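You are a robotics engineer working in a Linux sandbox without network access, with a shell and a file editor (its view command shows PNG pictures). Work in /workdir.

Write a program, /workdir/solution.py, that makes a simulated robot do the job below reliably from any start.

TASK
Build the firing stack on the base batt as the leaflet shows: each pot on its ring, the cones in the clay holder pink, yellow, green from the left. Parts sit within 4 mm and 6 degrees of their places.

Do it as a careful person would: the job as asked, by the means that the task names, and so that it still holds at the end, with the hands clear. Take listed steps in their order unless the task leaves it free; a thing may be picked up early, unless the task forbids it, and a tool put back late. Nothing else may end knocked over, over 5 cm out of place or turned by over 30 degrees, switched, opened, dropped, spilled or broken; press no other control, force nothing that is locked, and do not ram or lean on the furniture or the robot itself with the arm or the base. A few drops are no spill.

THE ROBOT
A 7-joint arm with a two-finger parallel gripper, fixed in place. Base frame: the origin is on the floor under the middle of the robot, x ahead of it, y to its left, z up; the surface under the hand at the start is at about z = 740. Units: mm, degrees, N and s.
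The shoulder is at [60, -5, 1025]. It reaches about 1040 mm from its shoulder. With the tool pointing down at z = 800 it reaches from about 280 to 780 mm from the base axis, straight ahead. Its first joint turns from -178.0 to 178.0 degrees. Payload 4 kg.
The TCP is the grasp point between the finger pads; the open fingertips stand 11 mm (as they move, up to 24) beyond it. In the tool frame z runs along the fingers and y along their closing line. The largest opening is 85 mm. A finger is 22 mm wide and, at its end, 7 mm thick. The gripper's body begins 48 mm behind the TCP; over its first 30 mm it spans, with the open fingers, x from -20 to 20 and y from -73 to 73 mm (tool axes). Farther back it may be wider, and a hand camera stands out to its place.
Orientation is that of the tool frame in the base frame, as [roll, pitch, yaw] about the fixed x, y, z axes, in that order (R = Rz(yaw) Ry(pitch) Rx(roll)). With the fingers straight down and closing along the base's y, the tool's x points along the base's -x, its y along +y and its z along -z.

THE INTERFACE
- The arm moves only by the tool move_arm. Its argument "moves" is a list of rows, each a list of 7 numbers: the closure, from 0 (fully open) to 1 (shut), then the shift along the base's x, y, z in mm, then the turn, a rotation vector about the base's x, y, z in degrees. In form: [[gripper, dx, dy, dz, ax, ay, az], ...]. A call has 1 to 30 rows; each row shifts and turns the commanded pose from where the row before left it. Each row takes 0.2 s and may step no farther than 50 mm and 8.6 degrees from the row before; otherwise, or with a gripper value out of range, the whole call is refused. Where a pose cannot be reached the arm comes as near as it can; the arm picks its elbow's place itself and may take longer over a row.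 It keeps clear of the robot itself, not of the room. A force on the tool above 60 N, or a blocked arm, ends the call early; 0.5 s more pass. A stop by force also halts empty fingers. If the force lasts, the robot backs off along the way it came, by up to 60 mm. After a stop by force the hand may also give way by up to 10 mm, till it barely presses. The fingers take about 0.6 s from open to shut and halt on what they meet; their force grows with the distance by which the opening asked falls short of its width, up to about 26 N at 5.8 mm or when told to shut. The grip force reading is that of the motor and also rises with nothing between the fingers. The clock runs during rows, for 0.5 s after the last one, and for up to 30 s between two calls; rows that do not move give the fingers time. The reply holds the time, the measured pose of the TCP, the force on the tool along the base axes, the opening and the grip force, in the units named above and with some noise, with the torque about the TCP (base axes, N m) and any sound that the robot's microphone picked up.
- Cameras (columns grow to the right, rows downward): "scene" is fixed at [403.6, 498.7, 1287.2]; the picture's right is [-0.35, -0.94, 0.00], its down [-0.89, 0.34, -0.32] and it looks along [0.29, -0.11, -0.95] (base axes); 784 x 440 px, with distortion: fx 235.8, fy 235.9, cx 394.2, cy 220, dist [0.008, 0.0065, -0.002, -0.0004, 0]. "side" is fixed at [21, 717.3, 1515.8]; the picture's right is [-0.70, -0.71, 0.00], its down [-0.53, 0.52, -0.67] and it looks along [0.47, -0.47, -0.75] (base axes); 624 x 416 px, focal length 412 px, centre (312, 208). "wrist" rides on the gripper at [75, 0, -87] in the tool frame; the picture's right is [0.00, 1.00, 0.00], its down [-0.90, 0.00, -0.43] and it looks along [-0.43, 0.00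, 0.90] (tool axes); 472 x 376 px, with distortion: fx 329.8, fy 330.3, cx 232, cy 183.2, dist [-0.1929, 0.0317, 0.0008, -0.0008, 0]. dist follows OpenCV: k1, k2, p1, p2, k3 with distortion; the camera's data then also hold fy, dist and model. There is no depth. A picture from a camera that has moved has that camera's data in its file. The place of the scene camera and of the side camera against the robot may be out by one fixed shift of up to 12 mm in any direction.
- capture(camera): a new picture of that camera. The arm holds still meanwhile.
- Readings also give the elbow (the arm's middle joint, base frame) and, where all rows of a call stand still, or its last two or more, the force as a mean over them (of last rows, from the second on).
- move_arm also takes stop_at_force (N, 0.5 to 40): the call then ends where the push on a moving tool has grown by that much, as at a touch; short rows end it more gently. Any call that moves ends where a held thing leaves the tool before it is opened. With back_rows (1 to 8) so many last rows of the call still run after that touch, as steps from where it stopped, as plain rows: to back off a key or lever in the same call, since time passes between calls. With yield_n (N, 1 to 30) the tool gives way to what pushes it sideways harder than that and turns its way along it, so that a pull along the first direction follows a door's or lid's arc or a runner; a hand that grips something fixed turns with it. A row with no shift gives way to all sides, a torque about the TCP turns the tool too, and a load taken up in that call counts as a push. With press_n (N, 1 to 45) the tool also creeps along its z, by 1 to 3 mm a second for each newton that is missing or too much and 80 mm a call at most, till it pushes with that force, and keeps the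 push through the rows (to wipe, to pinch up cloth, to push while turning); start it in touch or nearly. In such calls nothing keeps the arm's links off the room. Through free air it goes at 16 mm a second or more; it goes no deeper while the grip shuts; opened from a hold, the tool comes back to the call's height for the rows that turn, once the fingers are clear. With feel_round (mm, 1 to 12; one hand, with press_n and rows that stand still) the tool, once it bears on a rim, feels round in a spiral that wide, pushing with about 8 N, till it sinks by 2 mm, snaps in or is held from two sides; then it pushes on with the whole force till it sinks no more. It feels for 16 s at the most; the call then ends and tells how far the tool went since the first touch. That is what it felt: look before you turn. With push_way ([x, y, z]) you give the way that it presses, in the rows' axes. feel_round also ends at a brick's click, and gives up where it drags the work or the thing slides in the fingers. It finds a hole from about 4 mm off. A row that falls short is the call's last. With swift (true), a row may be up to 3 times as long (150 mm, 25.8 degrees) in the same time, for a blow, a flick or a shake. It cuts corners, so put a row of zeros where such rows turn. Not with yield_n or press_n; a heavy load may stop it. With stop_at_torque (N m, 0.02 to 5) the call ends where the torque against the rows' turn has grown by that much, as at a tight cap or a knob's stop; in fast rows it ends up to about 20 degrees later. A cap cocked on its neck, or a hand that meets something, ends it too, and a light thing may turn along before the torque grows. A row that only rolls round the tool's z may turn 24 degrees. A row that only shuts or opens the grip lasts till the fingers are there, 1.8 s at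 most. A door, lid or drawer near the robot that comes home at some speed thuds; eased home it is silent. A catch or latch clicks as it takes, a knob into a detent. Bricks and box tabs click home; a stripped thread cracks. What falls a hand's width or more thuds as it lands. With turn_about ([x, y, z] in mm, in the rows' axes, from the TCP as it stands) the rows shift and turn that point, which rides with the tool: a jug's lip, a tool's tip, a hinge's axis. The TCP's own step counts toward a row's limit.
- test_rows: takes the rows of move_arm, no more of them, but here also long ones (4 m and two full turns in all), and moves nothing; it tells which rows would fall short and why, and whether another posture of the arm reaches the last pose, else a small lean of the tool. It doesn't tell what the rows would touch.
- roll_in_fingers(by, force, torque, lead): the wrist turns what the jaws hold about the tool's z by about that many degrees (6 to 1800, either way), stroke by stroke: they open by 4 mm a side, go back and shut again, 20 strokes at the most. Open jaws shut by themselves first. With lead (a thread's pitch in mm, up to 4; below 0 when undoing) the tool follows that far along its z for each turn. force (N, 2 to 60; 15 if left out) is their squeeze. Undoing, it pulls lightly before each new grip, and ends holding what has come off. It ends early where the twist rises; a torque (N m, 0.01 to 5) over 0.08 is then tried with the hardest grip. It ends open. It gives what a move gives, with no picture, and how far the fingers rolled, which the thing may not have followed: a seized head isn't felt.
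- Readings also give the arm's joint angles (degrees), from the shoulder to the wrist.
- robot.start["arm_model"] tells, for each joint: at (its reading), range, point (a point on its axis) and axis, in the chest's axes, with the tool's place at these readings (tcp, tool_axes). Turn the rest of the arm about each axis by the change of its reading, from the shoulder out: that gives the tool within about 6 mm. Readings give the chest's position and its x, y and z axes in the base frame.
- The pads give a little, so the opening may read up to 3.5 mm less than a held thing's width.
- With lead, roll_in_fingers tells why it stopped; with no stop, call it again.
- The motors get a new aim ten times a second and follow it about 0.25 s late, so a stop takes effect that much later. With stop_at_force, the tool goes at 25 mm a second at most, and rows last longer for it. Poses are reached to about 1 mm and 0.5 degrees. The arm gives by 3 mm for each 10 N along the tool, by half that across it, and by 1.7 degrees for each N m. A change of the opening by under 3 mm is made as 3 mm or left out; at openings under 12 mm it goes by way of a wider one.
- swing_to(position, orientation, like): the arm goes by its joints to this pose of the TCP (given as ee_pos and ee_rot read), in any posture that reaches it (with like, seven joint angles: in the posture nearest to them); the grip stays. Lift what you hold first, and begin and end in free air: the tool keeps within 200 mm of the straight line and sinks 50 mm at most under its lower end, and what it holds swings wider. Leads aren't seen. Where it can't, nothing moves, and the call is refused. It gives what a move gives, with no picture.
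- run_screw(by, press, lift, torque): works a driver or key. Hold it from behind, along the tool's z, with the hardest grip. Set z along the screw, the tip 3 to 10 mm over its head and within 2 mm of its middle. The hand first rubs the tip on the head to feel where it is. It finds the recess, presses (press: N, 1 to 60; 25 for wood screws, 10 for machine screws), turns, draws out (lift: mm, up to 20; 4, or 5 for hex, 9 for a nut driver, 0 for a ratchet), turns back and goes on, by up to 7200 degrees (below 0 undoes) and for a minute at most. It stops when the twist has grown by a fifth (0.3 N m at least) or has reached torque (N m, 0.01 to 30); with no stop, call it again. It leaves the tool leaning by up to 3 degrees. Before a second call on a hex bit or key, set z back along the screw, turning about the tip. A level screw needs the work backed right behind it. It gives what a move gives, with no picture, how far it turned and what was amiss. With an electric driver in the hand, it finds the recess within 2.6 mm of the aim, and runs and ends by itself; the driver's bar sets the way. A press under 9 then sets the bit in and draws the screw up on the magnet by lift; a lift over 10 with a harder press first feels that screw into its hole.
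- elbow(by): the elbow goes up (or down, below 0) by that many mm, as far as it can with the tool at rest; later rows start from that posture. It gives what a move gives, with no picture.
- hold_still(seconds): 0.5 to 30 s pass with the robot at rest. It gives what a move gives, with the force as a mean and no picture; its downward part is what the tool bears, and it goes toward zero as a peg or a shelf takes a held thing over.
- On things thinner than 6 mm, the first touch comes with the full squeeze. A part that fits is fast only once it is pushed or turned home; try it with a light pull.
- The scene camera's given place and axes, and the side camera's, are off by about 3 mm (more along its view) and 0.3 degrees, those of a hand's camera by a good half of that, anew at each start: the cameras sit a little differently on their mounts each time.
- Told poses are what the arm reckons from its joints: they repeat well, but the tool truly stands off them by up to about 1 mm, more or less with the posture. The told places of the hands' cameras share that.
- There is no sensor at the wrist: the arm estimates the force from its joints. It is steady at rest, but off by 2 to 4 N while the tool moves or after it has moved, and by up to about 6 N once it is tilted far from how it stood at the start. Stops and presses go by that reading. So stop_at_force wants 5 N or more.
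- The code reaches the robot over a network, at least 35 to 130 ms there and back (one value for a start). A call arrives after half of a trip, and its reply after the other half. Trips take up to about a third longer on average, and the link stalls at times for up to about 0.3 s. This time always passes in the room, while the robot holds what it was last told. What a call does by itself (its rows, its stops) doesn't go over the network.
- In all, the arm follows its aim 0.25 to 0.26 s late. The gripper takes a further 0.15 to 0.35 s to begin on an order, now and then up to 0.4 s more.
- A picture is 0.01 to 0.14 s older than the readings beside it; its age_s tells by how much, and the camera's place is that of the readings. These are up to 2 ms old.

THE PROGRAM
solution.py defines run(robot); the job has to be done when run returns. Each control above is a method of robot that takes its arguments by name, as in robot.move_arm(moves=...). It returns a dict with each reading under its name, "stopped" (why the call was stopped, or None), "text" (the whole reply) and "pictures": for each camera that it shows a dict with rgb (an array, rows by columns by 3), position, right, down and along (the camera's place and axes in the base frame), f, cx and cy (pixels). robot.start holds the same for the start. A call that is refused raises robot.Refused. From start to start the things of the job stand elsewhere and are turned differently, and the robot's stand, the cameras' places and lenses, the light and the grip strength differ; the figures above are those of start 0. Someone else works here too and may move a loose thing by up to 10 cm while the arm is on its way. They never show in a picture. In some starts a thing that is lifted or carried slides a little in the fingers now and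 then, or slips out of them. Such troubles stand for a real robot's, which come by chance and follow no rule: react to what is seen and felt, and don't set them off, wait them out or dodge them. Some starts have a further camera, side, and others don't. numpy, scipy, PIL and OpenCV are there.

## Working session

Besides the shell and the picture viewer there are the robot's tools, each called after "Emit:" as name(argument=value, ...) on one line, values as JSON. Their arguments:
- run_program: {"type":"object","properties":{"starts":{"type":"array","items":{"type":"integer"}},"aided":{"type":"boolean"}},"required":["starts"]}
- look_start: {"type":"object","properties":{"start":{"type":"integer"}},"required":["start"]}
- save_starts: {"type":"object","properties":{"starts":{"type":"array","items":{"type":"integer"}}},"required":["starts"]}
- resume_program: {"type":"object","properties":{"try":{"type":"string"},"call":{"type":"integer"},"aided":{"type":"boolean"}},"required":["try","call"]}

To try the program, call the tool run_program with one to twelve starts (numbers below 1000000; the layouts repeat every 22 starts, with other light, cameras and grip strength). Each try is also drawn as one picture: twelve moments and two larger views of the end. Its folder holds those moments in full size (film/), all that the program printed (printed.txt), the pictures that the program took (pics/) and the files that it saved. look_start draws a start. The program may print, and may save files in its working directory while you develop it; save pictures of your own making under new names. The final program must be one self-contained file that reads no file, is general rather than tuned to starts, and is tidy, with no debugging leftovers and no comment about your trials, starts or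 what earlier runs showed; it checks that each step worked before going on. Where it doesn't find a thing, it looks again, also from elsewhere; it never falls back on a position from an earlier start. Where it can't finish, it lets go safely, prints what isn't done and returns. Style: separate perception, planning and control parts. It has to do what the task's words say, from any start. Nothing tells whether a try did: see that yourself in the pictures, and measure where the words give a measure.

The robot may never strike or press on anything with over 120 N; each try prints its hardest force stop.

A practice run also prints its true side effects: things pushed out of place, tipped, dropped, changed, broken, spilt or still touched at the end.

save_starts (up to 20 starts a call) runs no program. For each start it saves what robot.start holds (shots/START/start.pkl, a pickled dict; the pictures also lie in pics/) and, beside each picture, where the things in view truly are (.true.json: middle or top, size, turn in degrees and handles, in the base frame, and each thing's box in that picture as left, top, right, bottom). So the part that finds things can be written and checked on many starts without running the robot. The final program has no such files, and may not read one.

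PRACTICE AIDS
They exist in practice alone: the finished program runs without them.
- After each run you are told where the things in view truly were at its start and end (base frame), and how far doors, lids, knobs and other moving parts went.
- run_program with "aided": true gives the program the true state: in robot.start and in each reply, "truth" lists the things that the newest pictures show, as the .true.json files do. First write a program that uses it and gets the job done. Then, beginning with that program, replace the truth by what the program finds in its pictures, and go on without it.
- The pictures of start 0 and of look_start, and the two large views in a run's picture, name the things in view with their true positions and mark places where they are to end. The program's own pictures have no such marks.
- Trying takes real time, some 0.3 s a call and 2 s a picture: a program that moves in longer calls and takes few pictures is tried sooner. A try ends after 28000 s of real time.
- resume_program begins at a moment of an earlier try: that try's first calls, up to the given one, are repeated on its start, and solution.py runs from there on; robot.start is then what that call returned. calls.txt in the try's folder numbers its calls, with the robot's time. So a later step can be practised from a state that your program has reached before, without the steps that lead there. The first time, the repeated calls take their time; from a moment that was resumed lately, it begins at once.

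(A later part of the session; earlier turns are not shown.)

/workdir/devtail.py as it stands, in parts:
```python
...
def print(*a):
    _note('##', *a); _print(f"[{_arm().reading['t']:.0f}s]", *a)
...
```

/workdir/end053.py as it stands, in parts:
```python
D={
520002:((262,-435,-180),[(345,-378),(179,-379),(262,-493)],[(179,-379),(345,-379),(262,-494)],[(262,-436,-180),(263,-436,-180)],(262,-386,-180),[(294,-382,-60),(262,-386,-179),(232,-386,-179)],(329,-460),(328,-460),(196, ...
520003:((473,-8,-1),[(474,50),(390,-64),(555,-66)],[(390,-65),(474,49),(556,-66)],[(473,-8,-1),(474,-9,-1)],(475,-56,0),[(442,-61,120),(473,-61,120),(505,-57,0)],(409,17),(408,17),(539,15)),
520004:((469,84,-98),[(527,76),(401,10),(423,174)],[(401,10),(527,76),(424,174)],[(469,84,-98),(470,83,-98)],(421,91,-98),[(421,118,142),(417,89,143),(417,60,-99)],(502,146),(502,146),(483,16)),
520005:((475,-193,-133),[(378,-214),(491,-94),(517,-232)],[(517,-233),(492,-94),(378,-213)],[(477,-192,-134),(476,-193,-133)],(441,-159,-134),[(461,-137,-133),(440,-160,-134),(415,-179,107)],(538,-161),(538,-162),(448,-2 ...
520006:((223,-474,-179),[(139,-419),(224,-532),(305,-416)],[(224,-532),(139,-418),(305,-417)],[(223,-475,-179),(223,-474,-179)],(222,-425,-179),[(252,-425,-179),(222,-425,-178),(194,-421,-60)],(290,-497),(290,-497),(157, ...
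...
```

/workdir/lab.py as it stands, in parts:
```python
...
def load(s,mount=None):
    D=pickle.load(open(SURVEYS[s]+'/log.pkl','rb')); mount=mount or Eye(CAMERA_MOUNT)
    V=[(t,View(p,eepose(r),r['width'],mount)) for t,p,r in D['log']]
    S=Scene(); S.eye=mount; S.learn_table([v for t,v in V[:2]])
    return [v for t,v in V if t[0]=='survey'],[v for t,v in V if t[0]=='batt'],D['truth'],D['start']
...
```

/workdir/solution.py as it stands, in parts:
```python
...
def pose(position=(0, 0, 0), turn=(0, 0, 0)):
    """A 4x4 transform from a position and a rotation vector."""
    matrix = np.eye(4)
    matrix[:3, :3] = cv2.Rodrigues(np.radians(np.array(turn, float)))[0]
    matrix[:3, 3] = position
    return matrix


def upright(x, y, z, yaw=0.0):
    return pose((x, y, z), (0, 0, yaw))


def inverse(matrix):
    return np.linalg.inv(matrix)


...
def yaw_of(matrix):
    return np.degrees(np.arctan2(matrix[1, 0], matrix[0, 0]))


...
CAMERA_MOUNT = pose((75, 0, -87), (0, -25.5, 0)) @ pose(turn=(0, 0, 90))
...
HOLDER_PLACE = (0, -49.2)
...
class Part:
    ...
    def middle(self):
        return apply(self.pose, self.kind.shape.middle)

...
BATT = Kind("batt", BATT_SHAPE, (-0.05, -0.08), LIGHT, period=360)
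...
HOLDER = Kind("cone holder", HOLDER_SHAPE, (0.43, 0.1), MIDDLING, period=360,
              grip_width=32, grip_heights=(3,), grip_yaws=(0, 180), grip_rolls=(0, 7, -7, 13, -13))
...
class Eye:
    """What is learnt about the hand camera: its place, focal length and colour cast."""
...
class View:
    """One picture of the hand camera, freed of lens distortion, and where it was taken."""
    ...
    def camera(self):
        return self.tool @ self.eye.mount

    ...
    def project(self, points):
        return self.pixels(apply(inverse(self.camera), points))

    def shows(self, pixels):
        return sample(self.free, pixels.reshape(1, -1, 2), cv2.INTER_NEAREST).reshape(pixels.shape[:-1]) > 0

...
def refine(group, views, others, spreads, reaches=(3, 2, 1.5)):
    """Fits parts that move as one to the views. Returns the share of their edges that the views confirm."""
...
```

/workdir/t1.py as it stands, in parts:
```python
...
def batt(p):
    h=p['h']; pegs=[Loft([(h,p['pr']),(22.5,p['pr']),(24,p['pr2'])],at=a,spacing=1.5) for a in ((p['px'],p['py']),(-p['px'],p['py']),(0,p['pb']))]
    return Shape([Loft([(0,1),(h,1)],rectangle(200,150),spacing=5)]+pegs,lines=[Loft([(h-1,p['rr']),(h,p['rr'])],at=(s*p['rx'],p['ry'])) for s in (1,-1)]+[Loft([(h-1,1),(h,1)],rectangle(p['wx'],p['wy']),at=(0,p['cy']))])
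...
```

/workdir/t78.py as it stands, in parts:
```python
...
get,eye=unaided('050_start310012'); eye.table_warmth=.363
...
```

```bash
cd /workdir && sed -n 470,900p solution.py
```

```text
@dataclass
class Eye:
    """What is learnt about the hand camera: its place, focal length and colour cast."""
    mount: np.ndarray
    zoom: float = 1.0
    table_warmth: float = -np.inf


class View:
    """One picture of the hand camera, freed of lens distortion, and where it was taken."""

    def __init__(self, picture, tool, opening, eye):
        self.tool, self.eye, self.focal = tool, eye, picture["f"]
        told = np.array([[self.focal, 0, picture["cx"] - 0.5], [0, picture.get("fy", self.focal), picture["cy"] - 0.5],
                         [0, 0, 1]])
        distortion = np.array(picture.get("dist", np.zeros(5)), float)
        ideal = np.array([[self.focal, 0, PICTURE_MIDDLE[0]], [0, self.focal, PICTURE_MIDDLE[1]], [0, 0, 1]])
        source = cv2.initUndistortRectifyMap(told, distortion, None, ideal, PICTURE_SIZE, cv2.CV_32FC2)[0]
        smooth = cv2.GaussianBlur(picture["rgb"].astype(np.float32), (0, 0), 0.7)
        self.rgb = cv2.remap(smooth, source, None, cv2.INTER_CUBIC, borderMode=cv2.BORDER_REPLICATE)
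        self.free = ((source > 2) & (source < np.array(smooth.shape[1::-1]) - 3)).all(-1).astype(np.float32)
        for link in finger_links(round(opening)):
            hull = cv2.convexHull(self.pixels(apply(inverse(eye.mount), link)).round().astype(np.int32))
            cv2.fillConvexPoly(self.free, hull, 0)
            cv2.polylines(self.free, [hull], True, 0, 5)

    @property
    def camera(self):
        return self.tool @ self.eye.mount

    @property
    def lens(self):
        focal = self.focal * self.eye.zoom
        return np.array([[focal, 0, PICTURE_MIDDLE[0]], [0, focal, PICTURE_MIDDLE[1]], [0, 0, 1]])

    def pixels(self, points):
        """Where points of the camera's frame show."""
        return points[..., :2] / np.maximum(points[..., 2:], 1) * (self.focal * self.eye.zoom) + PICTURE_MIDDLE

    def project(self, points):
        return self.pixels(apply(inverse(self.camera), points))

    def shows(self, pixels):
        return sample(self.free, pixels.reshape(1, -1, 2), cv2.INTER_NEAREST).reshape(pixels.shape[:-1]) > 0

    def warmth(self):
        return cv2.blur(log_colours(self.rgb)[..., 1:].sum(-1), (5, 5)) * self.free

    @property
    def wood(self):
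        """Which pixels have the colour of the table."""
        return np.abs(self.warmth - self.eye.table_warmth) < 0.12

    def table_share(self, points):
        """How many of these points of the table's plane lie on the table."""
        return float(sample(self.wood.astype(np.float32), self.project(points)[None]).mean())

    def tones(self):
        """Log colours against those of the table, which takes out exposure and colour cast."""
        colours = log_colours(self.rgb)
        return colours - np.median(colours[self.wood if self.wood.any() else self.free > 0], axis=0)

    def slopes(self):
        """Products of the colour gradients, from which the contrast across any line follows."""
        smooth = cv2.GaussianBlur(self.rgb, (0, 0), 1.0)
        across, down = (cv2.Sobel(smooth, -1, *order, scale=0.25) for order in ((1, 0), (0, 1)))
        return np.dstack([(a * b).sum(-1) for a, b in ((across, across), (across, 2 * down), (down, down))])

    def likeness(self, kind):
        """How much each pixel has the colour of this kind of part, from 0 to 1."""
        brightness, first, second = cv2.split(self.tones)
        strength = np.hypot(*kind.tint)
        along = (first * kind.tint[0] + second * kind.tint[1]) / strength ** 2
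        across = (first * kind.tint[1] - second * kind.tint[0]) / strength / (0.045 + 0.15 * strength)
        low, high = kind.brightness
        return (np.interp(along, (0.25, 0.7, 1.6, 2.4), (0, 1, 1, 0)) * np.exp(-across ** 2 / 2)
                * np.interp(brightness, (low - 0.4, low, high, high + 0.15), (0, 1, 1, 0))).astype(np.float32)


# ======================================================================================
# Perception: fitting a model's edges to pictures
# ======================================================================================

class Trace:
    """The edges of a part that one view shows, with their places and normals in the picture."""

    def __init__(self, view, part, others=()):
        self.view, self.part = view, part
        eye = view.camera[:3, 3]
        samples = part.kind.shape.outline(apply(inverse(part.pose), eye))
        points = apply(part.pose, samples[:, :3])
        self.whole = len(samples)
        visible = view.shows(view.project(points)) if len(points) else np.zeros(0, bool)
        for other in others:
            if other is not part and visible.any():
                frame = inverse(other.pose)
                visible[visible] = ~other.kind.shape.hides(apply(frame, points[visible]), apply(frame, eye))
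        samples, points = samples[visible], points[visible]
        self.points, self.painted = samples[:, :3], samples[:, 12] > 0
        self.pixels = view.project(points)
        self.along = unit(view.project(points + 0.1 * samples[:, 3:6] @ part.pose[:3, :3].T) - self.pixels)
        self.normals = self.along[:, ::-1] * (1, -1)

    def __len__(self):
        return len(self.points)

    def contrasts(self, poses):
        """For each pose of the part, how much contrast lies across its edges in all."""
        pick = slice(None, None, len(self) // 200 + 1)
        frames = inverse(self.view.camera) @ poses
        pixels = self.view.pixels(self.points[pick] @ frames[:, :3, :3].transpose(0, 2, 1) + frames[:, None, :3, 3])
        u, v = self.normals[pick].T
        contrast = np.sqrt(np.abs((sample(self.view.slopes, pixels) * np.column_stack([u * u, u * v, v * v])).sum(-1)))
        return (contrast / (contrast + 20)).mean(1) * len(self)

    def match(self, reach):
        """Pairs each sample with the best edge of the picture within `reach` pixels across it."""
        offsets = np.arange(-reach - 2, reach + 2.01, 0.5)
        lines = self.pixels[:, None] + self.normals[:, None] * offsets[:, None]
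        profile = sum(sample(self.view.rgb, lines + self.along[:, None] * k, cv2.INTER_CUBIC) for k in (-1, 0, 1)) / 3
        grey = profile.mean(-1)
        step = np.linalg.norm(profile[:, 5:-3] - profile[:, 3:-5], axis=-1)
        line = np.maximum((grey[:, :-8] + grey[:, 8:]) / 2 - grey[:, 4:-4], 0)
        response = np.where(self.painted[:, None], line, step)
        before, here, after = response[:, :-2], response[:, 1:-1], response[:, 2:]
        peaks = here * ((here >= before) & (here > after))
        best = np.arange(len(self)), np.argmax(peaks * np.exp(-0.5 * (offsets[5:-5] / reach) ** 2), axis=1)
        bend = np.minimum(before[best] - 2 * here[best] + after[best], -1e-6)
        faint, span = 3, 12
        if self.part.fallen and self.part.kind.brightness == DARK:  # its sides merge with its own shadow
            faint, span = 2.5, np.interp(grey.mean(1), (75, 130), (2.5, 12))
        self.weights = np.clip((peaks[best] - faint) / span, 0, 1)
        offset = offsets[5:-5][best[1]] + np.clip(0.25 * (before[best] - after[best]) / bend, -0.25, 0.25)
        self.targets = self.pixels + self.normals * offset[:, None]
        return self

    def tinted(self):
        """The share of the edges that have the part's colour on one side."""
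        sides = self.pixels + self.normals * np.array([-3, -1.5, 1.5, 3])[:, None, None]
        return float(sample(self.view.likeness(self.part.kind), sides).max(0).mean())

    def misfit(self, in_camera):
        return ((self.view.pixels(apply(in_camera, self.points)) - self.targets) * self.normals).sum(1)


def solve(misfit, weights, guess, spreads, reach):
    """One robust Gauss-Newton step for unknowns that are expected near zero, within their spreads."""
    errors = misfit(guess)
    slopes = np.column_stack([(misfit(guess + nudge) - errors) / 0.01 for nudge in np.eye(len(guess)) * 0.01])
    step, stiffness = np.zeros(len(guess)), 1 / spreads ** 2
    for tolerance in reach * np.array([1.0, 0.6, 0.4, 0.3, 0.3]):
        trust = weights / (1 + ((errors + slopes @ step) / tolerance) ** 2) ** 2
        normal = slopes.T @ (slopes * trust[:, None]) + np.diag(stiffness)
        step = -np.linalg.solve(normal, slopes.T @ (trust * errors) + stiffness * guess)
    return guess + step, errors + slopes @ step


def support_of(weights, errors):
    """The share of a model's edges that lie on edges of the pictures."""
    return float(np.mean(weights * np.exp(-errors ** 2)))


def moved(part_pose, middle, change):
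    """The pose after a shift and a turn about the part's middle, both along the base's axes."""
    return shifted(turned(part_pose, middle, change[3:]), change[:3])


def traces_of(part, views, others):
    return [trace for trace in (Trace(view, part, others) for view in views) if len(trace) > 10]


def refine(group, views, others, spreads, reaches=(3, 2, 1.5)):
    """Fits parts that move as one to the views. Returns the share of their edges that the views confirm."""
    origins, middle = {part: part.pose for part in group}, group[0].middle
    change, support = np.zeros(6), 0.0
    for reach in reaches:
        traces = [trace.match(reach) for part in group for trace in traces_of(part, views, others)]
        if not traces:
            return 0.0
        cameras = [inverse(trace.view.camera) for trace in traces]
        weights = np.concatenate([trace.weights for trace in traces])

        def misfit(x):
            motion = moved(np.eye(4), middle, x)
            return np.concatenate([trace.misfit(camera @ motion @ origins[trace.part])
                                   for trace, camera in zip(traces, cameras)])

        change, errors = solve(misfit, weights, change, np.array(spreads, float), reach)
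        support = support_of(weights, errors)
        for part in group:
            part.pose = moved(origins[part], middle, change)
    return support


def wide_reaches(shape):
    """Reaches that draw in a rough guess; a small part would lose its way with the widest."""
    return [reach for reach in (20, 16, 12, 8, 6, 4, 3, 2, 1.5) if reach < 2 + shape.bound / 6]


def slide_search(part, views, others, reach, turns=(0,), axes=np.eye(3)[:2]):
    """Moves the part to the shift (along two axes) and turn at which its edges meet most contrast."""
    distance = min(np.linalg.norm(view.camera[:3, 3] - part.middle) for view in views)
    ticks = np.linspace(-reach, reach, 2 * int(np.ceil(reach / (distance / 250))) + 1)
    shifts = np.stack(np.meshgrid(ticks, ticks), -1).reshape(-1, 2) @ axes
    best = (0.0, part.pose)
    for turn in turns:
        probe = Part(part.kind, turned(part.pose, part.middle, np.cross(*axes) * turn))
        traces = traces_of(probe, views, [other for other in others if other is not part])
        if traces:
            poses = np.repeat(probe.pose[None], len(shifts), 0)
            poses[:, :3, 3] += shifts
            scores = sum(trace.contrasts(poses) for trace in traces) / (sum(map(len, traces)) + 10)
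            best = max(best, (scores.max(), poses[scores.argmax()]), key=lambda entry: entry[0])
    part.pose = best[1]


def calibrate(plate, views, eye):
    """Fits a plate and the camera's true place and focal length to views from several sides. Returns the support."""
    origin = upright(*plate.pose[:2, 3], TABLE_HEIGHT + plate.kind.raised, yaw_of(plate.pose))
    middle = apply(origin, plate.kind.shape.middle)
    spreads = np.array([10, 10, 0.8, 0.05, 0.05, 10, 2, 2, 3, 0.3, 0.3, 0.3, 0.6] + [0.35, 0.35, 0.2] * len(views))
    change = np.zeros(len(spreads))

    def adopt(x):
        plate.pose = moved(origin, middle, x[:6])
        eye.mount, eye.zoom = CAMERA_MOUNT @ pose(x[6:9], x[9:12]), 1 + x[12] / 100

    def misfit(x):
        adopt(x)
        sway = dict(zip(views, x[13:].reshape(-1, 3)))
        return np.concatenate([trace.misfit(inverse(trace.view.camera) @ shifted(plate.pose, sway[trace.view]))
                               for trace in traces])

    adopt(change)
    for reach in wide_reaches(plate.kind.shape):
        traces = [trace.match(reach) for trace in traces_of(plate, views, ())]
        if not traces:
            return 0.0
        weights = np.concatenate([trace.weights for trace in traces])
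        change, errors = solve(misfit, weights, change, spreads, reach)
        adopt(change)
    return support_of(weights, errors)


# ======================================================================================
# Perception: finding and following parts
# ======================================================================================

# How far a fit may shift (x, y, z) and turn (about x, y, z) a part, as standard deviations.
RESTING = (10, 10, 0.3, 0.1, 0.1, 10)
ASKEW = (10, 10, 6, 8, 8, 10)
SETTLED = (1.5, 1.5, 0.3, 0.05, 0.05, 1.5)
GRIPPED = (2, 2, 0.2, 0.7, 0.7, 5)
IN_HAND = (1, 1, 0.6, 1.5, 1.5, 3)
KNOCKED = (4, 4, 4, 6, 6, 6)
SET_DOWN = (3, 3, 1.5, 1, 1, 5)

# The share of a part's edges that a picture shows where the part is, and where it is not.
CERTAIN, CLEAR, CONFIRMED, GONE = 0.55, 0.45, 0.33, 0.22

# By a part's symmetry: the turn after which its patch of colour repeats, and the turns that its edges then decide.
SEARCH_TURNS = {0: (0, [0]), 120: (0, range(0, 120, 15)), 180: (180, [-3, 0, 3]),
                360: (180, [-3, 0, 3, 177, 180, 183]), "fallen": (180, range(0, 360, 6))}
LEANINGS = [np.zeros(3)] + [lean * heading(yaw) for lean in (15, 30, 45) for yaw in range(0, 360, 1800 // (lean + 25))]


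def section(shape, attitude, height, ticks):
    """Which cells of a level grid lie inside the shape at this height."""
    cells = np.stack(np.meshgrid(ticks, ticks, [height]), -1)[:, :, 0]
    return shape.gap(apply(inverse(attitude), cells)) < 0


class ColourMap:
    """Pictures laid over a level grid, to find where a colour fills a part's volume."""

    def __init__(self, views, table, middle, reach, cell):
        self.views, self.cell = views, cell
        self.corner, self.size = np.array(middle[:2]) - reach, int(2 * reach / cell)
        self.bare = self.depth(self.layer([view.wood for view in views], table) > 0.5)
        self.on_table = self.depth(self.depth(self.bare < 10) < 140) > 115

    def depth(self, cells):
        """How far inside the marked area each cell lies."""
        return np.minimum(cv2.distanceTransform(cells.astype(np.uint8), cv2.DIST_L2, 3), self.size) * self.cell

    def layer(self, images, height):
        """The mean, over each cell, of what the images show at this height."""
        total, count = np.zeros((2, self.size, self.size), np.float32)
        grid = np.array([[self.cell, 0, self.corner[0]], [0, self.cell, self.corner[1]], [0, 0, height], [0, 0, 1]])
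        flags = cv2.INTER_LINEAR | cv2.WARP_INVERSE_MAP
        for view, image in zip(self.views, images):
            mapping = view.lens @ inverse(view.camera)[:3] @ grid
            total += cv2.warpPerspective(image * view.free, mapping, total.shape, flags=flags)
            count += cv2.warpPerspective(view.free, mapping, total.shape, flags=flags)
        return total / (count + 0.01)

    def bare_spots(self, radius):
        """The middles of patches of bare table."""
        return self.corner + np.argwhere(self.bare[::10, ::10] > radius)[:, ::-1] * 10 * self.cell

    def candidates(self, kind, attitude, floor, period):
        """The likeliest poses, with their scores, of a part that rests in this attitude at this height."""
        shape = kind.shape
        surface = apply(attitude, shape.surface)
        half = int((np.linalg.norm(surface[:, :2], axis=1).max() + 12) / self.cell)
        ticks = np.arange(-half, half + 1) * self.cell
        heights = np.arange(surface[:, 2].max() - 0.5, surface[:, 2].min(), -2.0)
        areas = np.array([section(shape, attitude, height, ticks).sum() for height in heights])
        heights = heights[np.argmax(areas > 0.3 * areas.max())::9][:3]
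        images = [view.likeness(kind) for view in self.views]
        layers = [self.layer(images, floor + height) for height in heights]
        yaws = np.arange(0, period, np.clip(500 / half / self.cell, 4, 30)) if period else np.zeros(1)
        best, best_yaw = np.zeros((2, self.size, self.size), np.float32)
        for yaw in yaws:
            sections = [section(shape, upright(0, 0, 0, yaw) @ attitude, height, ticks) for height in heights]
            distance = self.depth(~sections[0])
            surround = (distance > 4) & (distance < 12)
            score = np.mean([cv2.filter2D(layer, -1, inside / np.float32(max(inside.sum(), 1)))
                             for layer, inside in zip(layers, sections)], axis=0)
            score -= cv2.filter2D(layers[0], -1, surround / np.float32(surround.sum()))
            best_yaw[score > best] = yaw
            best = np.maximum(best, score * self.on_table)
        while best.max() > 0.08:
            row, column = np.unravel_index(best.argmax(), best.shape)
            x, y = self.corner + np.array([column, row]) * self.cell
            yield float(best[row, column]), upright(x, y, floor, best_yaw[row, column]) @ attitude
            cv2.circle(best, (int(column), int(row)), int(max(0.7 * shape.radius, 16) / self.cell), 0, -1)


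def best_views(views, part, count=4):
    """The views that show most of a part from nearest by."""
    points = part.surface[::7]
    worth = [view.shows(view.project(points)).mean() ** 2 / np.linalg.norm(view.camera[:3, 3] - part.middle)
             for view in views]
    return [views[i] for i in np.argsort(worth)[::-1][:count] if worth[i] > 0.25 * max(worth)]


def overlap(part, other):
    """Whether a part would lie in another or in its stand, or would swallow it."""
    points = apply(part.pose, part.kind.shape.core)
    if other.kind.raised:
        points[:, 2] = np.maximum(points[:, 2], other.middle[2])
    swallowed = part.kind.shape.solids[0].gap(apply(inverse(part.pose) @ other.pose, other.kind.shape.core)) < 0
    return np.mean(other.gap(points) < 0) > 0.1 or swallowed.mean() > 0.5


class Scene:
    """The table, the parts that have been found on it, and where they are."""

    def __init__(self):
        self.eye = Eye(CAMERA_MOUNT)
        self.table = TABLE_HEIGHT
        self.parts = []
        self.spots = []  # where the table is bare, or will be once the parts are stacked

    def learn_table(self, view):
        """Takes the warmest colour that fills a good part of any view for that of the table."""
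        self.eye.table_warmth = max(self.eye.table_warmth, float(np.percentile(view.warmth[view.free > 0], 80)))

    def colour_map(self, views, middle, reach=700):
        return ColourMap(views, self.table, middle, reach, 2.5 if reach > 400 else 2.0)

    def lacking(self):
        kinds = list(LOOSE_THINGS)
        for part in self.parts:
            if part.kind in kinds:
                kinds.remove(part.kind)
        return kinds

    def forget(self, part):
        self.parts = [other for other in self.parts if other is not part]

    def has_room(self, part, ignored=None):
        if part.surface[:, 2].min() < self.table - 5:
            return False
        return not any(overlap(part, other) for other in self.parts if other is not ignored)

    def guesses(self, kind, colours, count, floor, tilt=0, plate=None):
        """Parts that may rest at this height and tilt, each with measures of how well colour and edges agree."""
        period, turns = SEARCH_TURNS["fallen" if tilt % 180 else kind.period]
        reach, found = 4 + kind.shape.radius / 15 + (6 if tilt else 0), []
        for colour, guess in colours.candidates(kind, kind.resting(tilt), floor, period):
            part = Part(kind, guess)
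            borne = plate is None or plate.gap(np.append(part.middle[:2], floor)) < 13
            views = best_views(colours.views, part) if borne and self.has_room(part) else []
            if views:
                slide_search(part, views, self.parts, reach, turns)
                found.append((colour, refine([part], views, self.parts, RESTING), part))
            if len(found) == count:
                break
        return found

    def plates(self, views):
        """What may be the batt, likeliest first."""
        colours = self.colour_map(views, np.mean([view.tool[:3, 3] for view in views], 0))
        guesses = sorted(self.guesses(BATT, colours, 6, self.table), key=lambda guess: -guess[0] * guess[1])
        return [part for _, _, part in guesses[:3]]

    def adopt_batt(self, plate, views):
        """Calibrates the camera on a plate. Returns the batt, unless a shelf explains the views better."""
        rivals = [Part(kind, plate.pose @ upright(0, 0, 0, turn)) for kind in (BATT, SHELF) for turn in (0, 180)]
        best = max(rivals, key=lambda rival: calibrate(rival, views, self.eye))
        if calibrate(best, views, self.eye) < CERTAIN:
            self.eye.mount, self.eye.zoom = CAMERA_MOUNT, 1.0
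        elif best.kind is BATT:
            self.parts, self.table = [best], best.pose[2, 3]
            return best
        return None

    def discover(self, kinds, colours):
        """Adds one upright part for each of these kinds that the pictures show, and the stand under a shelf."""
        for kind in dict.fromkeys(kinds):
            wanted = kinds.count(kind)
            guesses = self.guesses(kind, colours, wanted + 4, self.table + kind.raised)
            for colour, support, part in sorted(guesses, key=lambda guess: -guess[0] * guess[1]):
                if wanted and colour * support > 0.12 and self.has_room(part):
                    self.parts.append(part)
                    if kind is SHELF:
                        self.parts.append(Part(STAND, shifted(part.pose, -kind.raised * UP)))
                    wanted -= 1

    def floors(self, kind):
        """The heights at which a part may have come to rest, each with the plate that would have to bear it."""
        if kind is SHELF:
            top = max(part.surface[:, 2].max() for part in self.parts)
            return [(height, None) for height in np.arange(self.table, top + 1, kind.raised)]
        return [(self.table, None)] + [(plate.pose[2, 3] + plate.kind.shape.solids[0].z[-1], plate)
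                                       for plate in self.parts if plate.kind in (BATT, SHELF, RACK, HOLDER)]
```

```bash
cd /workdir && cat > hm.py <<'EOF'
import glob,json,cv2,numpy as np,sys
from solution import *
from end053 import D
def views(run,s,eye):
    out=[]
    for f in sorted(glob.glob(f'runs/{run}_start{s}/pics/*_wrist.json'),key=lambda f:int(f.split('/')[-1].split('_')[0])):
        j=json.load(open(f)); j['rgb']=cv2.imread(f[:-4]+'png')[...,::-1]
        cam=np.eye(4); cam[:3,:3]=np.array([j['right'],j['down'],j['along']]).T; cam[:3,3]=j['position']
        u,_,vt=np.linalg.svd(cam[:3,:3]); cam[:3,:3]=u@vt
        out.append((int(f.split('/')[-1].split('_')[0]),j,cam@inverse(CAMERA_MOUNT)))
    return out
s=int(sys.argv[1]); eye=Eye(CAMERA_MOUNT); V=views('053',s,eye); b=D[s][0]
B=upright(b[0],b[1],740,b[2]); tiles=[]
for n,j,tool in V[10:48]:
    v=View(j,tool,40,eye); batt=Part(BATT,B.copy()); holder=Part(HOLDER,B@pose((*HOLDER_PLACE,16)))
    if not v.shows(v.project(holder.middle[None])).all(): continue
    others=[batt,holder]
    sb=refine([batt],[v],others,(4,4,2,.3,.3,1),(6,4,3,2,1.5))
    holder.pose=batt.pose@pose((*HOLDER_PLACE,16)); sh=refine([holder],[v],others,(3,3,.2,.05,.05,2),(6,4,3,2,1.5))
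    rel=inverse(batt.pose)@holder.pose
    print(n,f'batt {sb:.2f} holder {sh:.2f}',np.round(rel[:3,3]-(*HOLDER_PLACE,16),1),round(yaw_of(rel),1),'dist',round(np.linalg.norm(v.camera[:3,3]-holder.middle)))
EOF
python3 hm.py 520003
```

```text
29 batt 0.78 holder 0.28 [ 0.2 -3.3 -0. ] 0.2 dist 522
32 batt 0.92 holder 0.32 [ 0.8 -1.8 -0. ] 0.0 dist 219
34 batt 0.93 holder 0.33 [ 3.   1.6 -0. ] 0.0 dist 233
37 batt 0.89 holder 0.33 [-0.9 -0.3  0. ] -0.1 dist 247
49 batt 0.57 holder 0.11 [ 1.6 -2.2 -0. ] 1.0 dist 152
51 batt 0.54 holder 0.34 [-1.8 -0.7  0. ] 0.1 dist 133
53 batt 0.67 holder 0.85 [0.2 0.  0.1] 0.2 dist 129
57 batt 0.87 holder 0.85 [0.7 0.1 0.1] 0.2 dist 186
68 batt 0.64 holder 0.87 [0.7 0.2 0.1] 0.1 dist 177
70 batt 0.63 holder 0.76 [0.7 0.2 0.1] 0.2 dist 153
72 batt 0.61 holder 0.71 [0.7 0.2 0.1] 0.2 dist 140
76 batt 0.75 holder 0.83 [0.9 0.1 0.1] 0.1 dist 202
88 batt 0.79 holder 0.69 [ 0.7 -0.2  0.1] 0.2 dist 184
90 batt 0.74 holder 0.51 [ 0.8 -0.1  0. ] 0.2 dist 161
93 batt 0.69 holder 0.46 [1.7 0.4 0. ] 0.3 dist 149
96 batt 0.86 holder 0.57 [1.8 0.3 0. ] 0.4 dist 208
107 batt 0.79 holder 0.54 [ 1.4  0.3 -0. ] 0.4 dist 203
110 batt 0.74 holder 0.38 [ 1.5  0.3 -0. ] 0.6 dist 181
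112 batt 0.72 holder 0.28 [ 1.5  0.3 -0. ] 0.8 dist 171
115 batt 0.84 holder 0.48 [2.9 0.3 0. ] 0.2 dist 227
119 batt 0.76 holder 0.65 [ 1.9 -0.1  0. ] 0.4 dist 327
121 batt 0.82 holder 0.55 [2.6 1.  0. ] 0.3 dist 270
```

Emit:
run_program(starts=[520014,520015,520016,520017,520018,520019,520020,520021,520022,520023], aided=false)

```text
start 520014: the program ran to its end; ended at 536 s after 361 calls; force stops 0; side effects: none; picture: runs/054_start520014/film.png
truly, at the start (base frame, mm): base batt middle [454.0, 137.0, 752.0], turned -179.0 degrees; tall kiln prop middle [385.0, 250.0, 787.0], turned 96.0 degrees; tall kiln prop middle [399.0, 419.0, 787.0], turned 133.0 degrees; tall kiln prop middle [331.0, 327.0, 787.0], turned 175.0 degrees; short kiln prop middle [683.0, 128.0, 773.0], turned -43.0 degrees; short kiln prop middle [369.0, -25.0, 773.0], turned -177.0 degrees; short kiln prop middle [297.0, -84.0, 773.0], turned -41.0 degrees; slotted shelf middle [534.0, 516.0, 762.0], turned -86.0 degrees; slotted shelf middle [565.0, -55.0, 762.0], turned -90.0 degrees; cone holder middle [598.0, 121.0, 747.0], turned -87.0 degrees; firing cone middle [654.0, 77.0, 769.0], turned -97.0 degrees; firing cone middle [565.0, 361.0, 769.0], turned -67.0 degrees; firing cone middle [706.0, 244.0, 769.0], turned 117.0 degrees; salt jar middle [451.0, 286.0, 761.0], turned -160.0 degrees; salt jar lid middle [326.0, 456.0, 753.0], turned -148.0 degrees; bud vase middle [406.0, -101.0, 773.0], turned 12.0 degrees
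truly, at the end (base frame, mm): base batt middle [455.0, 137.0, 752.0], turned -179.0 degrees; tall kiln prop middle [371.0, 193.0, 803.0], turned 96.0 degrees; tall kiln prop middle [536.0, 195.0, 803.0], turned 100.0 degrees; tall kiln prop middle [455.0, 79.0, 803.0], turned 131.0 degrees; short kiln prop middle [537.0, 194.0, 875.0], turned -28.0 degrees; short kiln prop middle [372.0, 193.0, 875.0], turned -147.0 degrees; short kiln prop middle [456.0, 78.0, 875.0], turned -41.0 degrees; slotted shelf middle [455.0, 137.0, 896.0], turned 180.0 degrees; slotted shelf middle [455.0, 137.0, 838.0], turned -179.0 degrees; cone holder middle [455.0, 186.0, 763.0], turned -178.0 degrees; firing cone middle [486.0, 191.0, 790.0], turned -58.0 degrees; firing cone middle [457.0, 191.0, 790.0], turned -58.0 degrees; firing cone middle [425.0, 185.0, 790.0], turned -178.0 degrees; salt jar middle [521.0, 114.0, 777.0], turned 171.0 degrees; salt jar lid middle [521.0, 113.0, 804.0], turned 168.0 degrees; bud vase middle [389.0, 112.0, 789.0], turned 43.0 degrees
The stack is built.

start 520015: the program ran to its end; ended at 595 s after 375 calls; force stops 0; side effects: none; picture: runs/054_start520015/film.png
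truly, at the start (base frame, mm): base batt middle [229.0, -507.0, 752.0], turned 170.0 degrees; tall kiln prop middle [442.0, -457.0, 787.0], turned 65.0 degrees; tall kiln prop middle [229.0, -354.0, 787.0], turned 24.0 degrees; tall kiln prop middle [279.0, -368.0, 787.0], turned 81.0 degrees; short kiln prop middle [406.0, -353.0, 773.0], turned -2.0 degrees; short kiln prop middle [-49.0, -387.0, 773.0], turned 56.0 degrees; short kiln prop middle [174.0, -360.0, 773.0], turned -17.0 degrees; slotted shelf middle [505.0, -615.0, 762.0], turned 180.0 degrees; slotted shelf middle [-5.0, -639.0, 762.0], turned 175.0 degrees; cone holder middle [177.0, -648.0, 747.0], turned 178.0 degrees; firing cone middle [283.0, -668.0, 769.0], turned 172.0 degrees; firing cone middle [379.0, -421.0, 769.0], turned -81.0 degrees; firing cone middle [323.0, -673.0, 769.0], turned 172.0 degrees; salt jar middle [472.0, -384.0, 761.0], turned 140.0 degrees; salt jar lid middle [598.0, -443.0, 753.0], turned 141.0 degrees; bud vase middle [-52.0, -490.0, 773.0], turned -161.0 degrees
truly, at the end (base frame, mm): base batt middle [229.0, -507.0, 752.0], turned 170.0 degrees; tall kiln prop middle [156.0, -436.0, 803.0], turned 40.0 degrees; tall kiln prop middle [320.0, -465.0, 803.0], turned 29.0 degrees; tall kiln prop middle [219.0, -564.0, 803.0], turned 72.0 degrees; short kiln prop middle [157.0, -437.0, 875.0], turned -42.0 degrees; short kiln prop middle [320.0, -465.0, 875.0], turned 107.0 degrees; short kiln prop middle [219.0, -565.0, 875.0], turned -11.0 degrees; slotted shelf middle [229.0, -509.0, 896.0], turned 170.0 degrees; slotted shelf middle [229.0, -507.0, 838.0], turned 171.0 degrees; cone holder middle [237.0, -459.0, 763.0], turned 170.0 degrees; firing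 cone middle [266.0, -464.0, 790.0], turned 170.0 degrees; firing cone middle [240.0, -455.0, 790.0], turned -70.0 degrees; firing cone middle [210.0, -449.0, 790.0], turned -70.0 degrees; salt jar middle [289.0, -543.0, 777.0], turned 115.0 degrees; salt jar lid middle [290.0, -543.0, 804.0], turned 116.0 degrees; bud vase middle [159.0, -519.0, 789.0], turned -141.0 degrees
Setback: the dish slipped out of the fingers.
The stack is built.

start 520016: the program ran to its end; ended at 537 s after 353 calls; force stops 0; side effects: none; picture: runs/054_start520016/film.png
truly, at the start (base frame, mm): base batt middle [555.0, -309.0, 752.0], turned -142.0 degrees; tall kiln prop middle [417.0, -272.0, 787.0], turned -147.0 degrees; tall kiln prop middle [662.0, -204.0, 787.0], turned -44.0 degrees; tall kiln prop middle [753.0, -13.0, 787.0], turned 98.0 degrees; short kiln prop middle [410.0, -416.0, 773.0], turned -77.0 degrees; short kiln prop middle [270.0, -442.0, 773.0], turned -31.0 degrees; short kiln prop middle [491.0, -192.0, 773.0], turned -121.0 degrees; slotted shelf middle [856.0, -134.0, 762.0], turned -139.0 degrees; slotted shelf middle [467.0, -561.0, 762.0], turned -140.0 degrees; cone holder middle [647.0, -496.0, 747.0], turned -40.0 degrees; firing cone middle [755.0, -428.0, 769.0], turned 25.0 degrees; firing cone middle [725.0, -259.0, 769.0], turned 147.0 degrees; firing cone middle [803.0, -363.0, 769.0], turned -121.0 degrees; salt jar middle [624.0, -113.0, 761.0], turned -132.0 degrees; salt jar lid middle [685.0, -58.0, 753.0], turned 65.0 degrees; bud vase middle [285.0, -610.0, 773.0], turned -134.0 degrees
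truly, at the end (base frame, mm): base batt middle [555.0, -309.0, 752.0], turned -142.0 degrees; tall kiln prop middle [591.0, -354.0, 803.0], turned -139.0 degrees; tall kiln prop middle [586.0, -213.0, 803.0], turned -52.0 degrees; tall kiln prop middle [455.0, -314.0, 803.0], turned 60.0 degrees; short kiln prop middle [591.0, -355.0, 875.0], turned -54.0 degrees; short kiln prop middle [585.0, -213.0, 875.0], turned 7.0 degrees; short kiln prop middle [455.0, -315.0, 875.0], turned -143.0 degrees; slotted shelf middle [555.0, -310.0, 896.0], turned -142.0 degrees; slotted shelf middle [556.0, -309.0, 838.0], turned -142.0 degrees; cone holder middle [525.0, -270.0, 763.0], turned -142.0 degrees; firing cone middle [544.0, -249.0, 790.0], turned 98.0 degrees; firing cone middle [524.0, -270.0, 790.0], turned -141.0 degrees; firing cone middle [500.0, -284.0, 790.0], turned -21.0 degrees; salt jar middle [622.0, -288.0, 777.0], turned -154.0 degrees; salt jar lid middle [622.0, -288.0, 804.0], turned 43.0 degrees; bud vase middle [518.0, -368.0, 789.0], turned -96.0 degrees
The stack is built.

start 520017: the program ran to its end; ended at 547 s after 361 calls; force stops 0; side effects: none; picture: runs/054_start520017/film.png
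truly, at the start (base frame, mm): base batt middle [468.0, -159.0, 752.0], turned -130.0 degrees; tall kiln prop middle [386.0, -30.0, 787.0], turned -138.0 degrees; tall kiln prop middle [667.0, 42.0, 787.0], turned 10.0 degrees; tall kiln prop middle [855.0, -4.0, 787.0], turned 115.0 degrees; short kiln prop middle [533.0, -394.0, 773.0], turned -4.0 degrees; short kiln prop middle [342.0, -281.0, 773.0], turned 108.0 degrees; short kiln prop middle [206.0, -363.0, 773.0], turned -57.0 degrees; slotted shelf middle [721.0, -77.0, 762.0], turned -135.0 degrees; slotted shelf middle [360.0, -455.0, 762.0], turned -117.0 degrees; cone holder middle [500.0, -325.0, 747.0], turned -131.0 degrees; firing cone middle [624.0, -329.0, 769.0], turned 2.0 degrees; firing cone middle [627.0, -209.0, 769.0], turned -137.0 degrees; firing cone middle [667.0, -263.0, 769.0], turned -72.0 degrees; salt jar middle [654.0, 145.0, 761.0], turned 119.0 degrees; salt jar lid middle [543.0, 93.0, 753.0], turned 150.0 degrees; bud vase middle [71.0, -448.0, 773.0], turned 112.0 degrees
truly, at the end (base frame, mm): base batt middle [468.0, -159.0, 752.0], turned -130.0 degrees; tall kiln prop middle [513.0, -196.0, 803.0], turned -163.0 degrees; tall kiln prop middle [372.0, -185.0, 803.0], turned -15.0 degrees; tall kiln prop middle [479.0, -60.0, 803.0], turned 162.0 degrees; short kiln prop middle [372.0, -185.0, 875.0], turned 1.0 degrees; short kiln prop middle [513.0, -197.0, 875.0], turned 127.0 degrees; short kiln prop middle [479.0, -59.0, 875.0], turned 8.0 degrees; slotted shelf middle [469.0, -159.0, 896.0], turned -130.0 degrees; slotted shelf middle [469.0, -159.0, 838.0], turned -130.0 degrees; cone holder middle [432.0, -127.0, 763.0], turned -130.0 degrees; firing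 cone middle [449.0, -100.0, 790.0], turned -9.0 degrees; firing cone middle [432.0, -127.0, 790.0], turned -129.0 degrees; firing cone middle [411.0, -145.0, 790.0], turned -10.0 degrees; salt jar middle [530.0, -124.0, 777.0], turned 95.0 degrees; salt jar lid middle [529.0, -124.0, 804.0], turned 126.0 degrees; bud vase middle [444.0, -225.0, 789.0], turned 177.0 degrees
The stack is built.

start 520018: the program ran to its end; ended at 550 s after 354 calls; force stops 0; side effects: none; picture: runs/054_start520018/film.png
truly, at the start (base frame, mm): base batt middle [459.0, 276.0, 752.0], turned -45.0 degrees; tall kiln prop middle [526.0, 109.0, 787.0], turned 139.0 degrees; tall kiln prop middle [121.0, 528.0, 787.0], turned -86.0 degrees; tall kiln prop middle [221.0, 312.0, 787.0], turned -62.0 degrees; short kiln prop middle [576.0, -17.0, 773.0], turned 14.0 degrees; short kiln prop middle [526.0, 40.0, 773.0], turned 96.0 degrees; short kiln prop middle [693.0, -82.0, 773.0], turned 111.0 degrees; slotted shelf middle [350.0, 496.0, 762.0], turned -46.0 degrees; slotted shelf middle [732.0, 148.0, 762.0], turned -46.0 degrees; cone holder middle [656.0, 300.0, 747.0], turned -98.0 degrees; firing cone middle [616.0, 378.0, 769.0], turned -171.0 degrees; firing cone middle [524.0, 504.0, 769.0], turned -70.0 degrees; firing cone middle [524.0, 386.0, 769.0], turned -43.0 degrees; salt jar middle [184.0, 390.0, 761.0], turned -119.0 degrees; salt jar lid middle [100.0, 457.0, 753.0], turned -51.0 degrees; bud vase middle [827.0, -41.0, 773.0], turned -95.0 degrees
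truly, at the end (base frame, mm): base batt middle [459.0, 276.0, 752.0], turned -45.0 degrees; tall kiln prop middle [360.0, 295.0, 803.0], turned 168.0 degrees; tall kiln prop middle [500.0, 317.0, 803.0], turned -130.0 degrees; tall kiln prop middle [477.0, 177.0, 803.0], turned -107.0 degrees; short kiln prop middle [500.0, 318.0, 875.0], turned 59.0 degrees; short kiln prop middle [359.0, 295.0, 875.0], turned 142.0 degrees; short kiln prop middle [477.0, 178.0, 875.0], turned 141.0 degrees; slotted shelf middle [459.0, 276.0, 896.0], turned -45.0 degrees; slotted shelf middle [459.0, 276.0, 838.0], turned -45.0 degrees; cone holder middle [425.0, 241.0, 763.0], turned -45.0 degrees; firing cone middle [403.0, 258.0, 790.0], turned -165.0 degrees; firing cone middle [423.0, 236.0, 790.0], turned -166.0 degrees; firing cone middle [446.0, 219.0, 790.0], turned -46.0 degrees; salt jar middle [429.0, 341.0, 777.0], turned -149.0 degrees; salt jar lid middle [430.0, 341.0, 804.0], turned -96.0 degrees; bud vase middle [523.0, 247.0, 789.0], turned -62.0 degrees
The stack is built.

start 520019: the program ran to its end; ended at 584 s after 388 calls; force stops 0; side effects: none; picture: runs/054_start520019/film.png
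truly, at the start (base frame, mm): base batt middle [286.0, -527.0, 752.0], turned -178.0 degrees; tall kiln prop middle [370.0, -748.0, 787.0], turned 138.0 degrees; tall kiln prop middle [270.0, -409.0, 787.0], turned 151.0 degrees; tall kiln prop middle [601.0, -463.0, 787.0], turned -137.0 degrees; short kiln prop middle [197.0, -408.0, 773.0], turned -93.0 degrees; short kiln prop middle [-14.0, -346.0, 773.0], turned -167.0 degrees; short kiln prop middle [38.0, -408.0, 773.0], turned -107.0 degrees; slotted shelf middle [603.0, -615.0, 762.0], turned -158.0 degrees; slotted shelf middle [41.0, -622.0, 762.0], turned 179.0 degrees; cone holder middle [209.0, -696.0, 747.0], turned -148.0 degrees; firing cone middle [315.0, -648.0, 769.0], turned 180.0 degrees; firing cone middle [446.0, -720.0, 769.0], turned -112.0 degrees; firing cone middle [355.0, -648.0, 769.0], turned 180.0 degrees; salt jar middle [731.0, -378.0, 761.0], turned -94.0 degrees; salt jar lid middle [675.0, -453.0, 753.0], turned -174.0 degrees; bud vase middle [132.0, -424.0, 773.0], turned -26.0 degrees
truly, at the end (base frame, mm): base batt middle [286.0, -527.0, 752.0], turned -178.0 degrees; tall kiln prop middle [201.0, -474.0, 803.0], turned 96.0 degrees; tall kiln prop middle [289.0, -585.0, 803.0], turned 139.0 degrees; tall kiln prop middle [367.0, -467.0, 803.0], turned -146.0 degrees; short kiln prop middle [202.0, -474.0, 875.0], turned -91.0 degrees; short kiln prop middle [289.0, -586.0, 875.0], turned -134.0 degrees; short kiln prop middle [367.0, -467.0, 875.0], turned -75.0 degrees; slotted shelf middle [287.0, -528.0, 896.0], turned -178.0 degrees; slotted shelf middle [287.0, -528.0, 838.0], turned -178.0 degrees; cone holder middle [284.0, -478.0, 763.0], turned -178.0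 degrees; firing cone middle [314.0, -477.0, 790.0], turned -177.0 degrees; firing cone middle [284.0, -478.0, 790.0], turned -176.0 degrees; firing cone middle [257.0, -475.0, 790.0], turned -57.0 degrees; salt jar middle [354.0, -549.0, 777.0], turned -119.0 degrees; salt jar lid middle [353.0, -549.0, 804.0], turned 159.0 degrees; bud vase middle [222.0, -554.0, 789.0], turned -24.0 degrees
Setback: the cone holder has moved.
The stack is built.

start 520020: the program ran to its end; ended at 538 s after 356 calls; force stops 0; side effects: none; picture: runs/054_start520020/film.png
truly, at the start (base frame, mm): base batt middle [520.0, -209.0, 752.0], turned -141.0 degrees; tall kiln prop middle [487.0, -55.0, 787.0], turned 41.0 degrees; tall kiln prop middle [676.0, 35.0, 787.0], turned -109.0 degrees; tall kiln prop middle [681.0, 114.0, 787.0], turned -78.0 degrees; short kiln prop middle [378.0, -178.0, 773.0], turned -180.0 degrees; short kiln prop middle [347.0, -260.0, 773.0], turned 60.0 degrees; short kiln prop middle [207.0, -304.0, 773.0], turned 158.0 degrees; slotted shelf middle [787.0, -72.0, 762.0], turned -148.0 degrees; slotted shelf middle [323.0, -471.0, 762.0], turned -137.0 degrees; cone holder middle [502.0, -414.0, 747.0], turned -131.0 degrees; firing cone middle [585.0, -383.0, 769.0], turned -71.0 degrees; firing cone middle [724.0, -318.0, 769.0], turned 50.0 degrees; firing cone middle [639.0, -400.0, 769.0], turned -170.0 degrees; salt jar middle [616.0, 63.0, 761.0], turned -135.0 degrees; salt jar lid middle [597.0, -53.0, 753.0], turned -135.0 degrees; bud vase middle [397.0, -314.0, 773.0], turned -135.0 degrees
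truly, at the end (base frame, mm): base batt middle [520.0, -209.0, 752.0], turned -141.0 degrees; tall kiln prop middle [556.0, -254.0, 803.0], turned 19.0 degrees; tall kiln prop middle [420.0, -217.0, 803.0], turned -145.0 degrees; tall kiln prop middle [549.0, -113.0, 803.0], turned -99.0 degrees; short kiln prop middle [420.0, -217.0, 875.0], turned 171.0 degrees; short kiln prop middle [550.0, -114.0, 875.0], turned 83.0 degrees; short kiln prop middle [557.0, -255.0, 875.0], turned -164.0 degrees; slotted shelf middle [522.0, -210.0, 896.0], turned -142.0 degrees; slotted shelf middle [521.0, -209.0, 838.0], turned -142.0 degrees; cone holder middle [490.0, -171.0, 763.0], turned -142.0 degrees; firing cone middle [513.0, -147.0, 790.0], turned -22.0 degrees; firing cone middle [485.0, -169.0, 790.0], turned 99.0 degrees; firing cone middle [466.0, -189.0, 790.0], turned -142.0 degrees; salt jar middle [587.0, -187.0, 777.0], turned -156.0 degrees; salt jar lid middle [587.0, -187.0, 804.0], turned -141.0 degrees; bud vase middle [483.0, -270.0, 789.0], turned -126.0 degrees
The stack is built.

start 520021: the program ran to its end; ended at 540 s after 359 calls; force stops 0; side effects: none; picture: runs/054_start520021/film.png
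truly, at the start (base frame, mm): base batt middle [487.0, -182.0, 752.0], turned -131.0 degrees; tall kiln prop middle [599.0, -65.0, 787.0], turned 49.0 degrees; tall kiln prop middle [509.0, 88.0, 787.0], turned -119.0 degrees; tall kiln prop middle [650.0, 242.0, 787.0], turned 37.0 degrees; short kiln prop middle [319.0, -241.0, 773.0], turned 23.0 degrees; short kiln prop middle [86.0, -387.0, 773.0], turned 11.0 degrees; short kiln prop middle [209.0, -304.0, 773.0], turned 15.0 degrees; slotted shelf middle [798.0, -26.0, 762.0], turned -122.0 degrees; slotted shelf middle [396.0, -435.0, 762.0], turned -143.0 degrees; cone holder middle [545.0, -348.0, 747.0], turned 149.0 degrees; firing cone middle [639.0, -212.0, 769.0], turned -140.0 degrees; firing cone middle [608.0, -306.0, 769.0], turned 156.0 degrees; firing cone middle [689.0, -276.0, 769.0], turned -77.0 degrees; salt jar middle [771.0, 186.0, 761.0], turned -127.0 degrees; salt jar lid middle [697.0, 77.0, 753.0], turned 127.0 degrees; bud vase middle [265.0, -369.0, 773.0], turned -107.0 degrees
truly, at the end (base frame, mm): base batt middle [487.0, -182.0, 752.0], turned -131.0 degrees; tall kiln prop middle [391.0, -207.0, 803.0], turned 23.0 degrees; tall kiln prop middle [531.0, -221.0, 803.0], turned -160.0 degrees; tall kiln prop middle [499.0, -82.0, 803.0], turned 10.0 degrees; short kiln prop middle [391.0, -208.0, 875.0], turned 26.0 degrees; short kiln prop middle [500.0, -83.0, 875.0], turned 89.0 degrees; short kiln prop middle [531.0, -222.0, 875.0], turned 48.0 degrees; slotted shelf middle [489.0, -184.0, 896.0], turned -131.0 degrees; slotted shelf middle [488.0, -183.0, 838.0], turned -131.0 degrees; cone holder middle [451.0, -150.0, 763.0], turned -131.0 degrees; firing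 cone middle [470.0, -127.0, 790.0], turned -131.0 degrees; firing cone middle [445.0, -149.0, 790.0], turned 109.0 degrees; firing cone middle [430.0, -167.0, 790.0], turned -11.0 degrees; salt jar middle [550.0, -148.0, 777.0], turned -153.0 degrees; salt jar lid middle [550.0, -148.0, 804.0], turned 101.0 degrees; bud vase middle [462.0, -247.0, 789.0], turned -73.0 degrees
The stack is built.

start 520022: the program ran to its end; ended at 534 s after 357 calls; force stops 0; side effects: none; picture: runs/054_start520022/film.png
truly, at the start (base frame, mm): base batt middle [479.0, -242.0, 752.0], turned -138.0 degrees; tall kiln prop middle [814.0, 105.0, 787.0], turned -153.0 degrees; tall kiln prop middle [426.0, -86.0, 787.0], turned -92.0 degrees; tall kiln prop middle [554.0, 14.0, 787.0], turned 51.0 degrees; short kiln prop middle [391.0, -138.0, 773.0], turned 83.0 degrees; short kiln prop middle [368.0, -329.0, 773.0], turned 134.0 degrees; short kiln prop middle [332.0, -190.0, 773.0], turned -47.0 degrees; slotted shelf middle [774.0, -86.0, 762.0], turned -134.0 degrees; slotted shelf middle [413.0, -511.0, 762.0], turned -124.0 degrees; cone holder middle [584.0, -411.0, 747.0], turned 64.0 degrees; firing cone middle [525.0, -357.0, 769.0], turned -26.0 degrees; firing cone middle [715.0, -218.0, 769.0], turned -112.0 degrees; firing cone middle [801.0, -218.0, 769.0], turned -43.0 degrees; salt jar middle [684.0, 66.0, 761.0], turned -174.0 degrees; salt jar lid middle [489.0, -33.0, 753.0], turned 30.0 degrees; bud vase middle [197.0, -430.0, 773.0], turned 84.0 degrees
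truly, at the end (base frame, mm): base batt middle [479.0, -242.0, 752.0], turned -138.0 degrees; tall kiln prop middle [503.0, -144.0, 803.0], turned -171.0 degrees; tall kiln prop middle [379.0, -255.0, 803.0], turned -125.0 degrees; tall kiln prop middle [518.0, -285.0, 803.0], turned 18.0 degrees; short kiln prop middle [518.0, -286.0, 875.0], turned 80.0 degrees; short kiln prop middle [503.0, -144.0, 875.0], turned 146.0 degrees; short kiln prop middle [379.0, -255.0, 875.0], turned -50.0 degrees; slotted shelf middle [479.0, -241.0, 896.0], turned -138.0 degrees; slotted shelf middle [479.0, -242.0, 838.0], turned -139.0 degrees; cone holder middle [446.0, -205.0, 763.0], turned -138.0 degrees; firing cone middle [467.0, -181.0, 790.0], turned -18.0 degrees; firing cone middle [446.0, -205.0, 790.0], turned -139.0 degrees; firing cone middle [423.0, -226.0, 790.0], turned -139.0 degrees; salt jar middle [545.0, -215.0, 777.0], turned 153.0 degrees; salt jar lid middle [545.0, -216.0, 804.0], turned 12.0 degrees; bud vase middle [446.0, -304.0, 789.0], turned 111.0 degrees
The stack is built.

start 520023: the program ran to its end; ended at 553 s after 354 calls; force stops 0; side effects: none; picture: runs/054_start520023/film.png
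truly, at the start (base frame, mm): base batt middle [262.0, -516.0, 752.0], turned -172.0 degrees; tall kiln prop middle [149.0, -390.0, 787.0], turned 153.0 degrees; tall kiln prop middle [547.0, -412.0, 787.0], turned -63.0 degrees; tall kiln prop middle [509.0, -354.0, 787.0], turned -71.0 degrees; short kiln prop middle [32.0, -389.0, 773.0], turned 149.0 degrees; short kiln prop middle [99.0, -442.0, 773.0], turned -62.0 degrees; short kiln prop middle [44.0, -484.0, 773.0], turned -178.0 degrees; slotted shelf middle [526.0, -587.0, 762.0], turned 159.0 degrees; slotted shelf middle [-5.0, -615.0, 762.0], turned 180.0 degrees; cone holder middle [137.0, -715.0, 747.0], turned 21.0 degrees; firing cone middle [262.0, -735.0, 769.0], turned -142.0 degrees; firing cone middle [453.0, -732.0, 769.0], turned 63.0 degrees; firing cone middle [286.0, -668.0, 769.0], turned -167.0 degrees; salt jar middle [617.0, -410.0, 761.0], turned -100.0 degrees; salt jar lid middle [214.0, -376.0, 753.0], turned -14.0 degrees; bud vase middle [-172.0, -421.0, 773.0], turned -86.0 degrees
truly, at the end (base frame, mm): base batt middle [262.0, -516.0, 752.0], turned -172.0 degrees; tall kiln prop middle [269.0, -573.0, 803.0], turned 160.0 degrees; tall kiln prop middle [172.0, -471.0, 803.0], turned -101.0 degrees; tall kiln prop middle [337.0, -449.0, 803.0], turned -94.0 degrees; short kiln prop middle [172.0, -472.0, 875.0], turned 171.0 degrees; short kiln prop middle [336.0, -450.0, 875.0], turned -40.0 degrees; short kiln prop middle [268.0, -574.0, 875.0], turned -155.0 degrees; slotted shelf middle [262.0, -517.0, 838.0], turned -172.0 degrees; slotted shelf middle [262.0, -517.0, 896.0], turned -172.0 degrees; cone holder middle [255.0, -467.0, 763.0], turned -172.0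 degrees; firing cone middle [285.0, -463.0, 790.0], turned -173.0 degrees; firing cone middle [255.0, -467.0, 790.0], turned -173.0 degrees; firing cone middle [228.0, -466.0, 790.0], turned -52.0 degrees; salt jar middle [331.0, -532.0, 777.0], turned -123.0 degrees; salt jar lid middle [330.0, -531.0, 804.0], turned -6.0 degrees; bud vase middle [199.0, -549.0, 789.0], turned -49.0 degrees
The stack is built.
```

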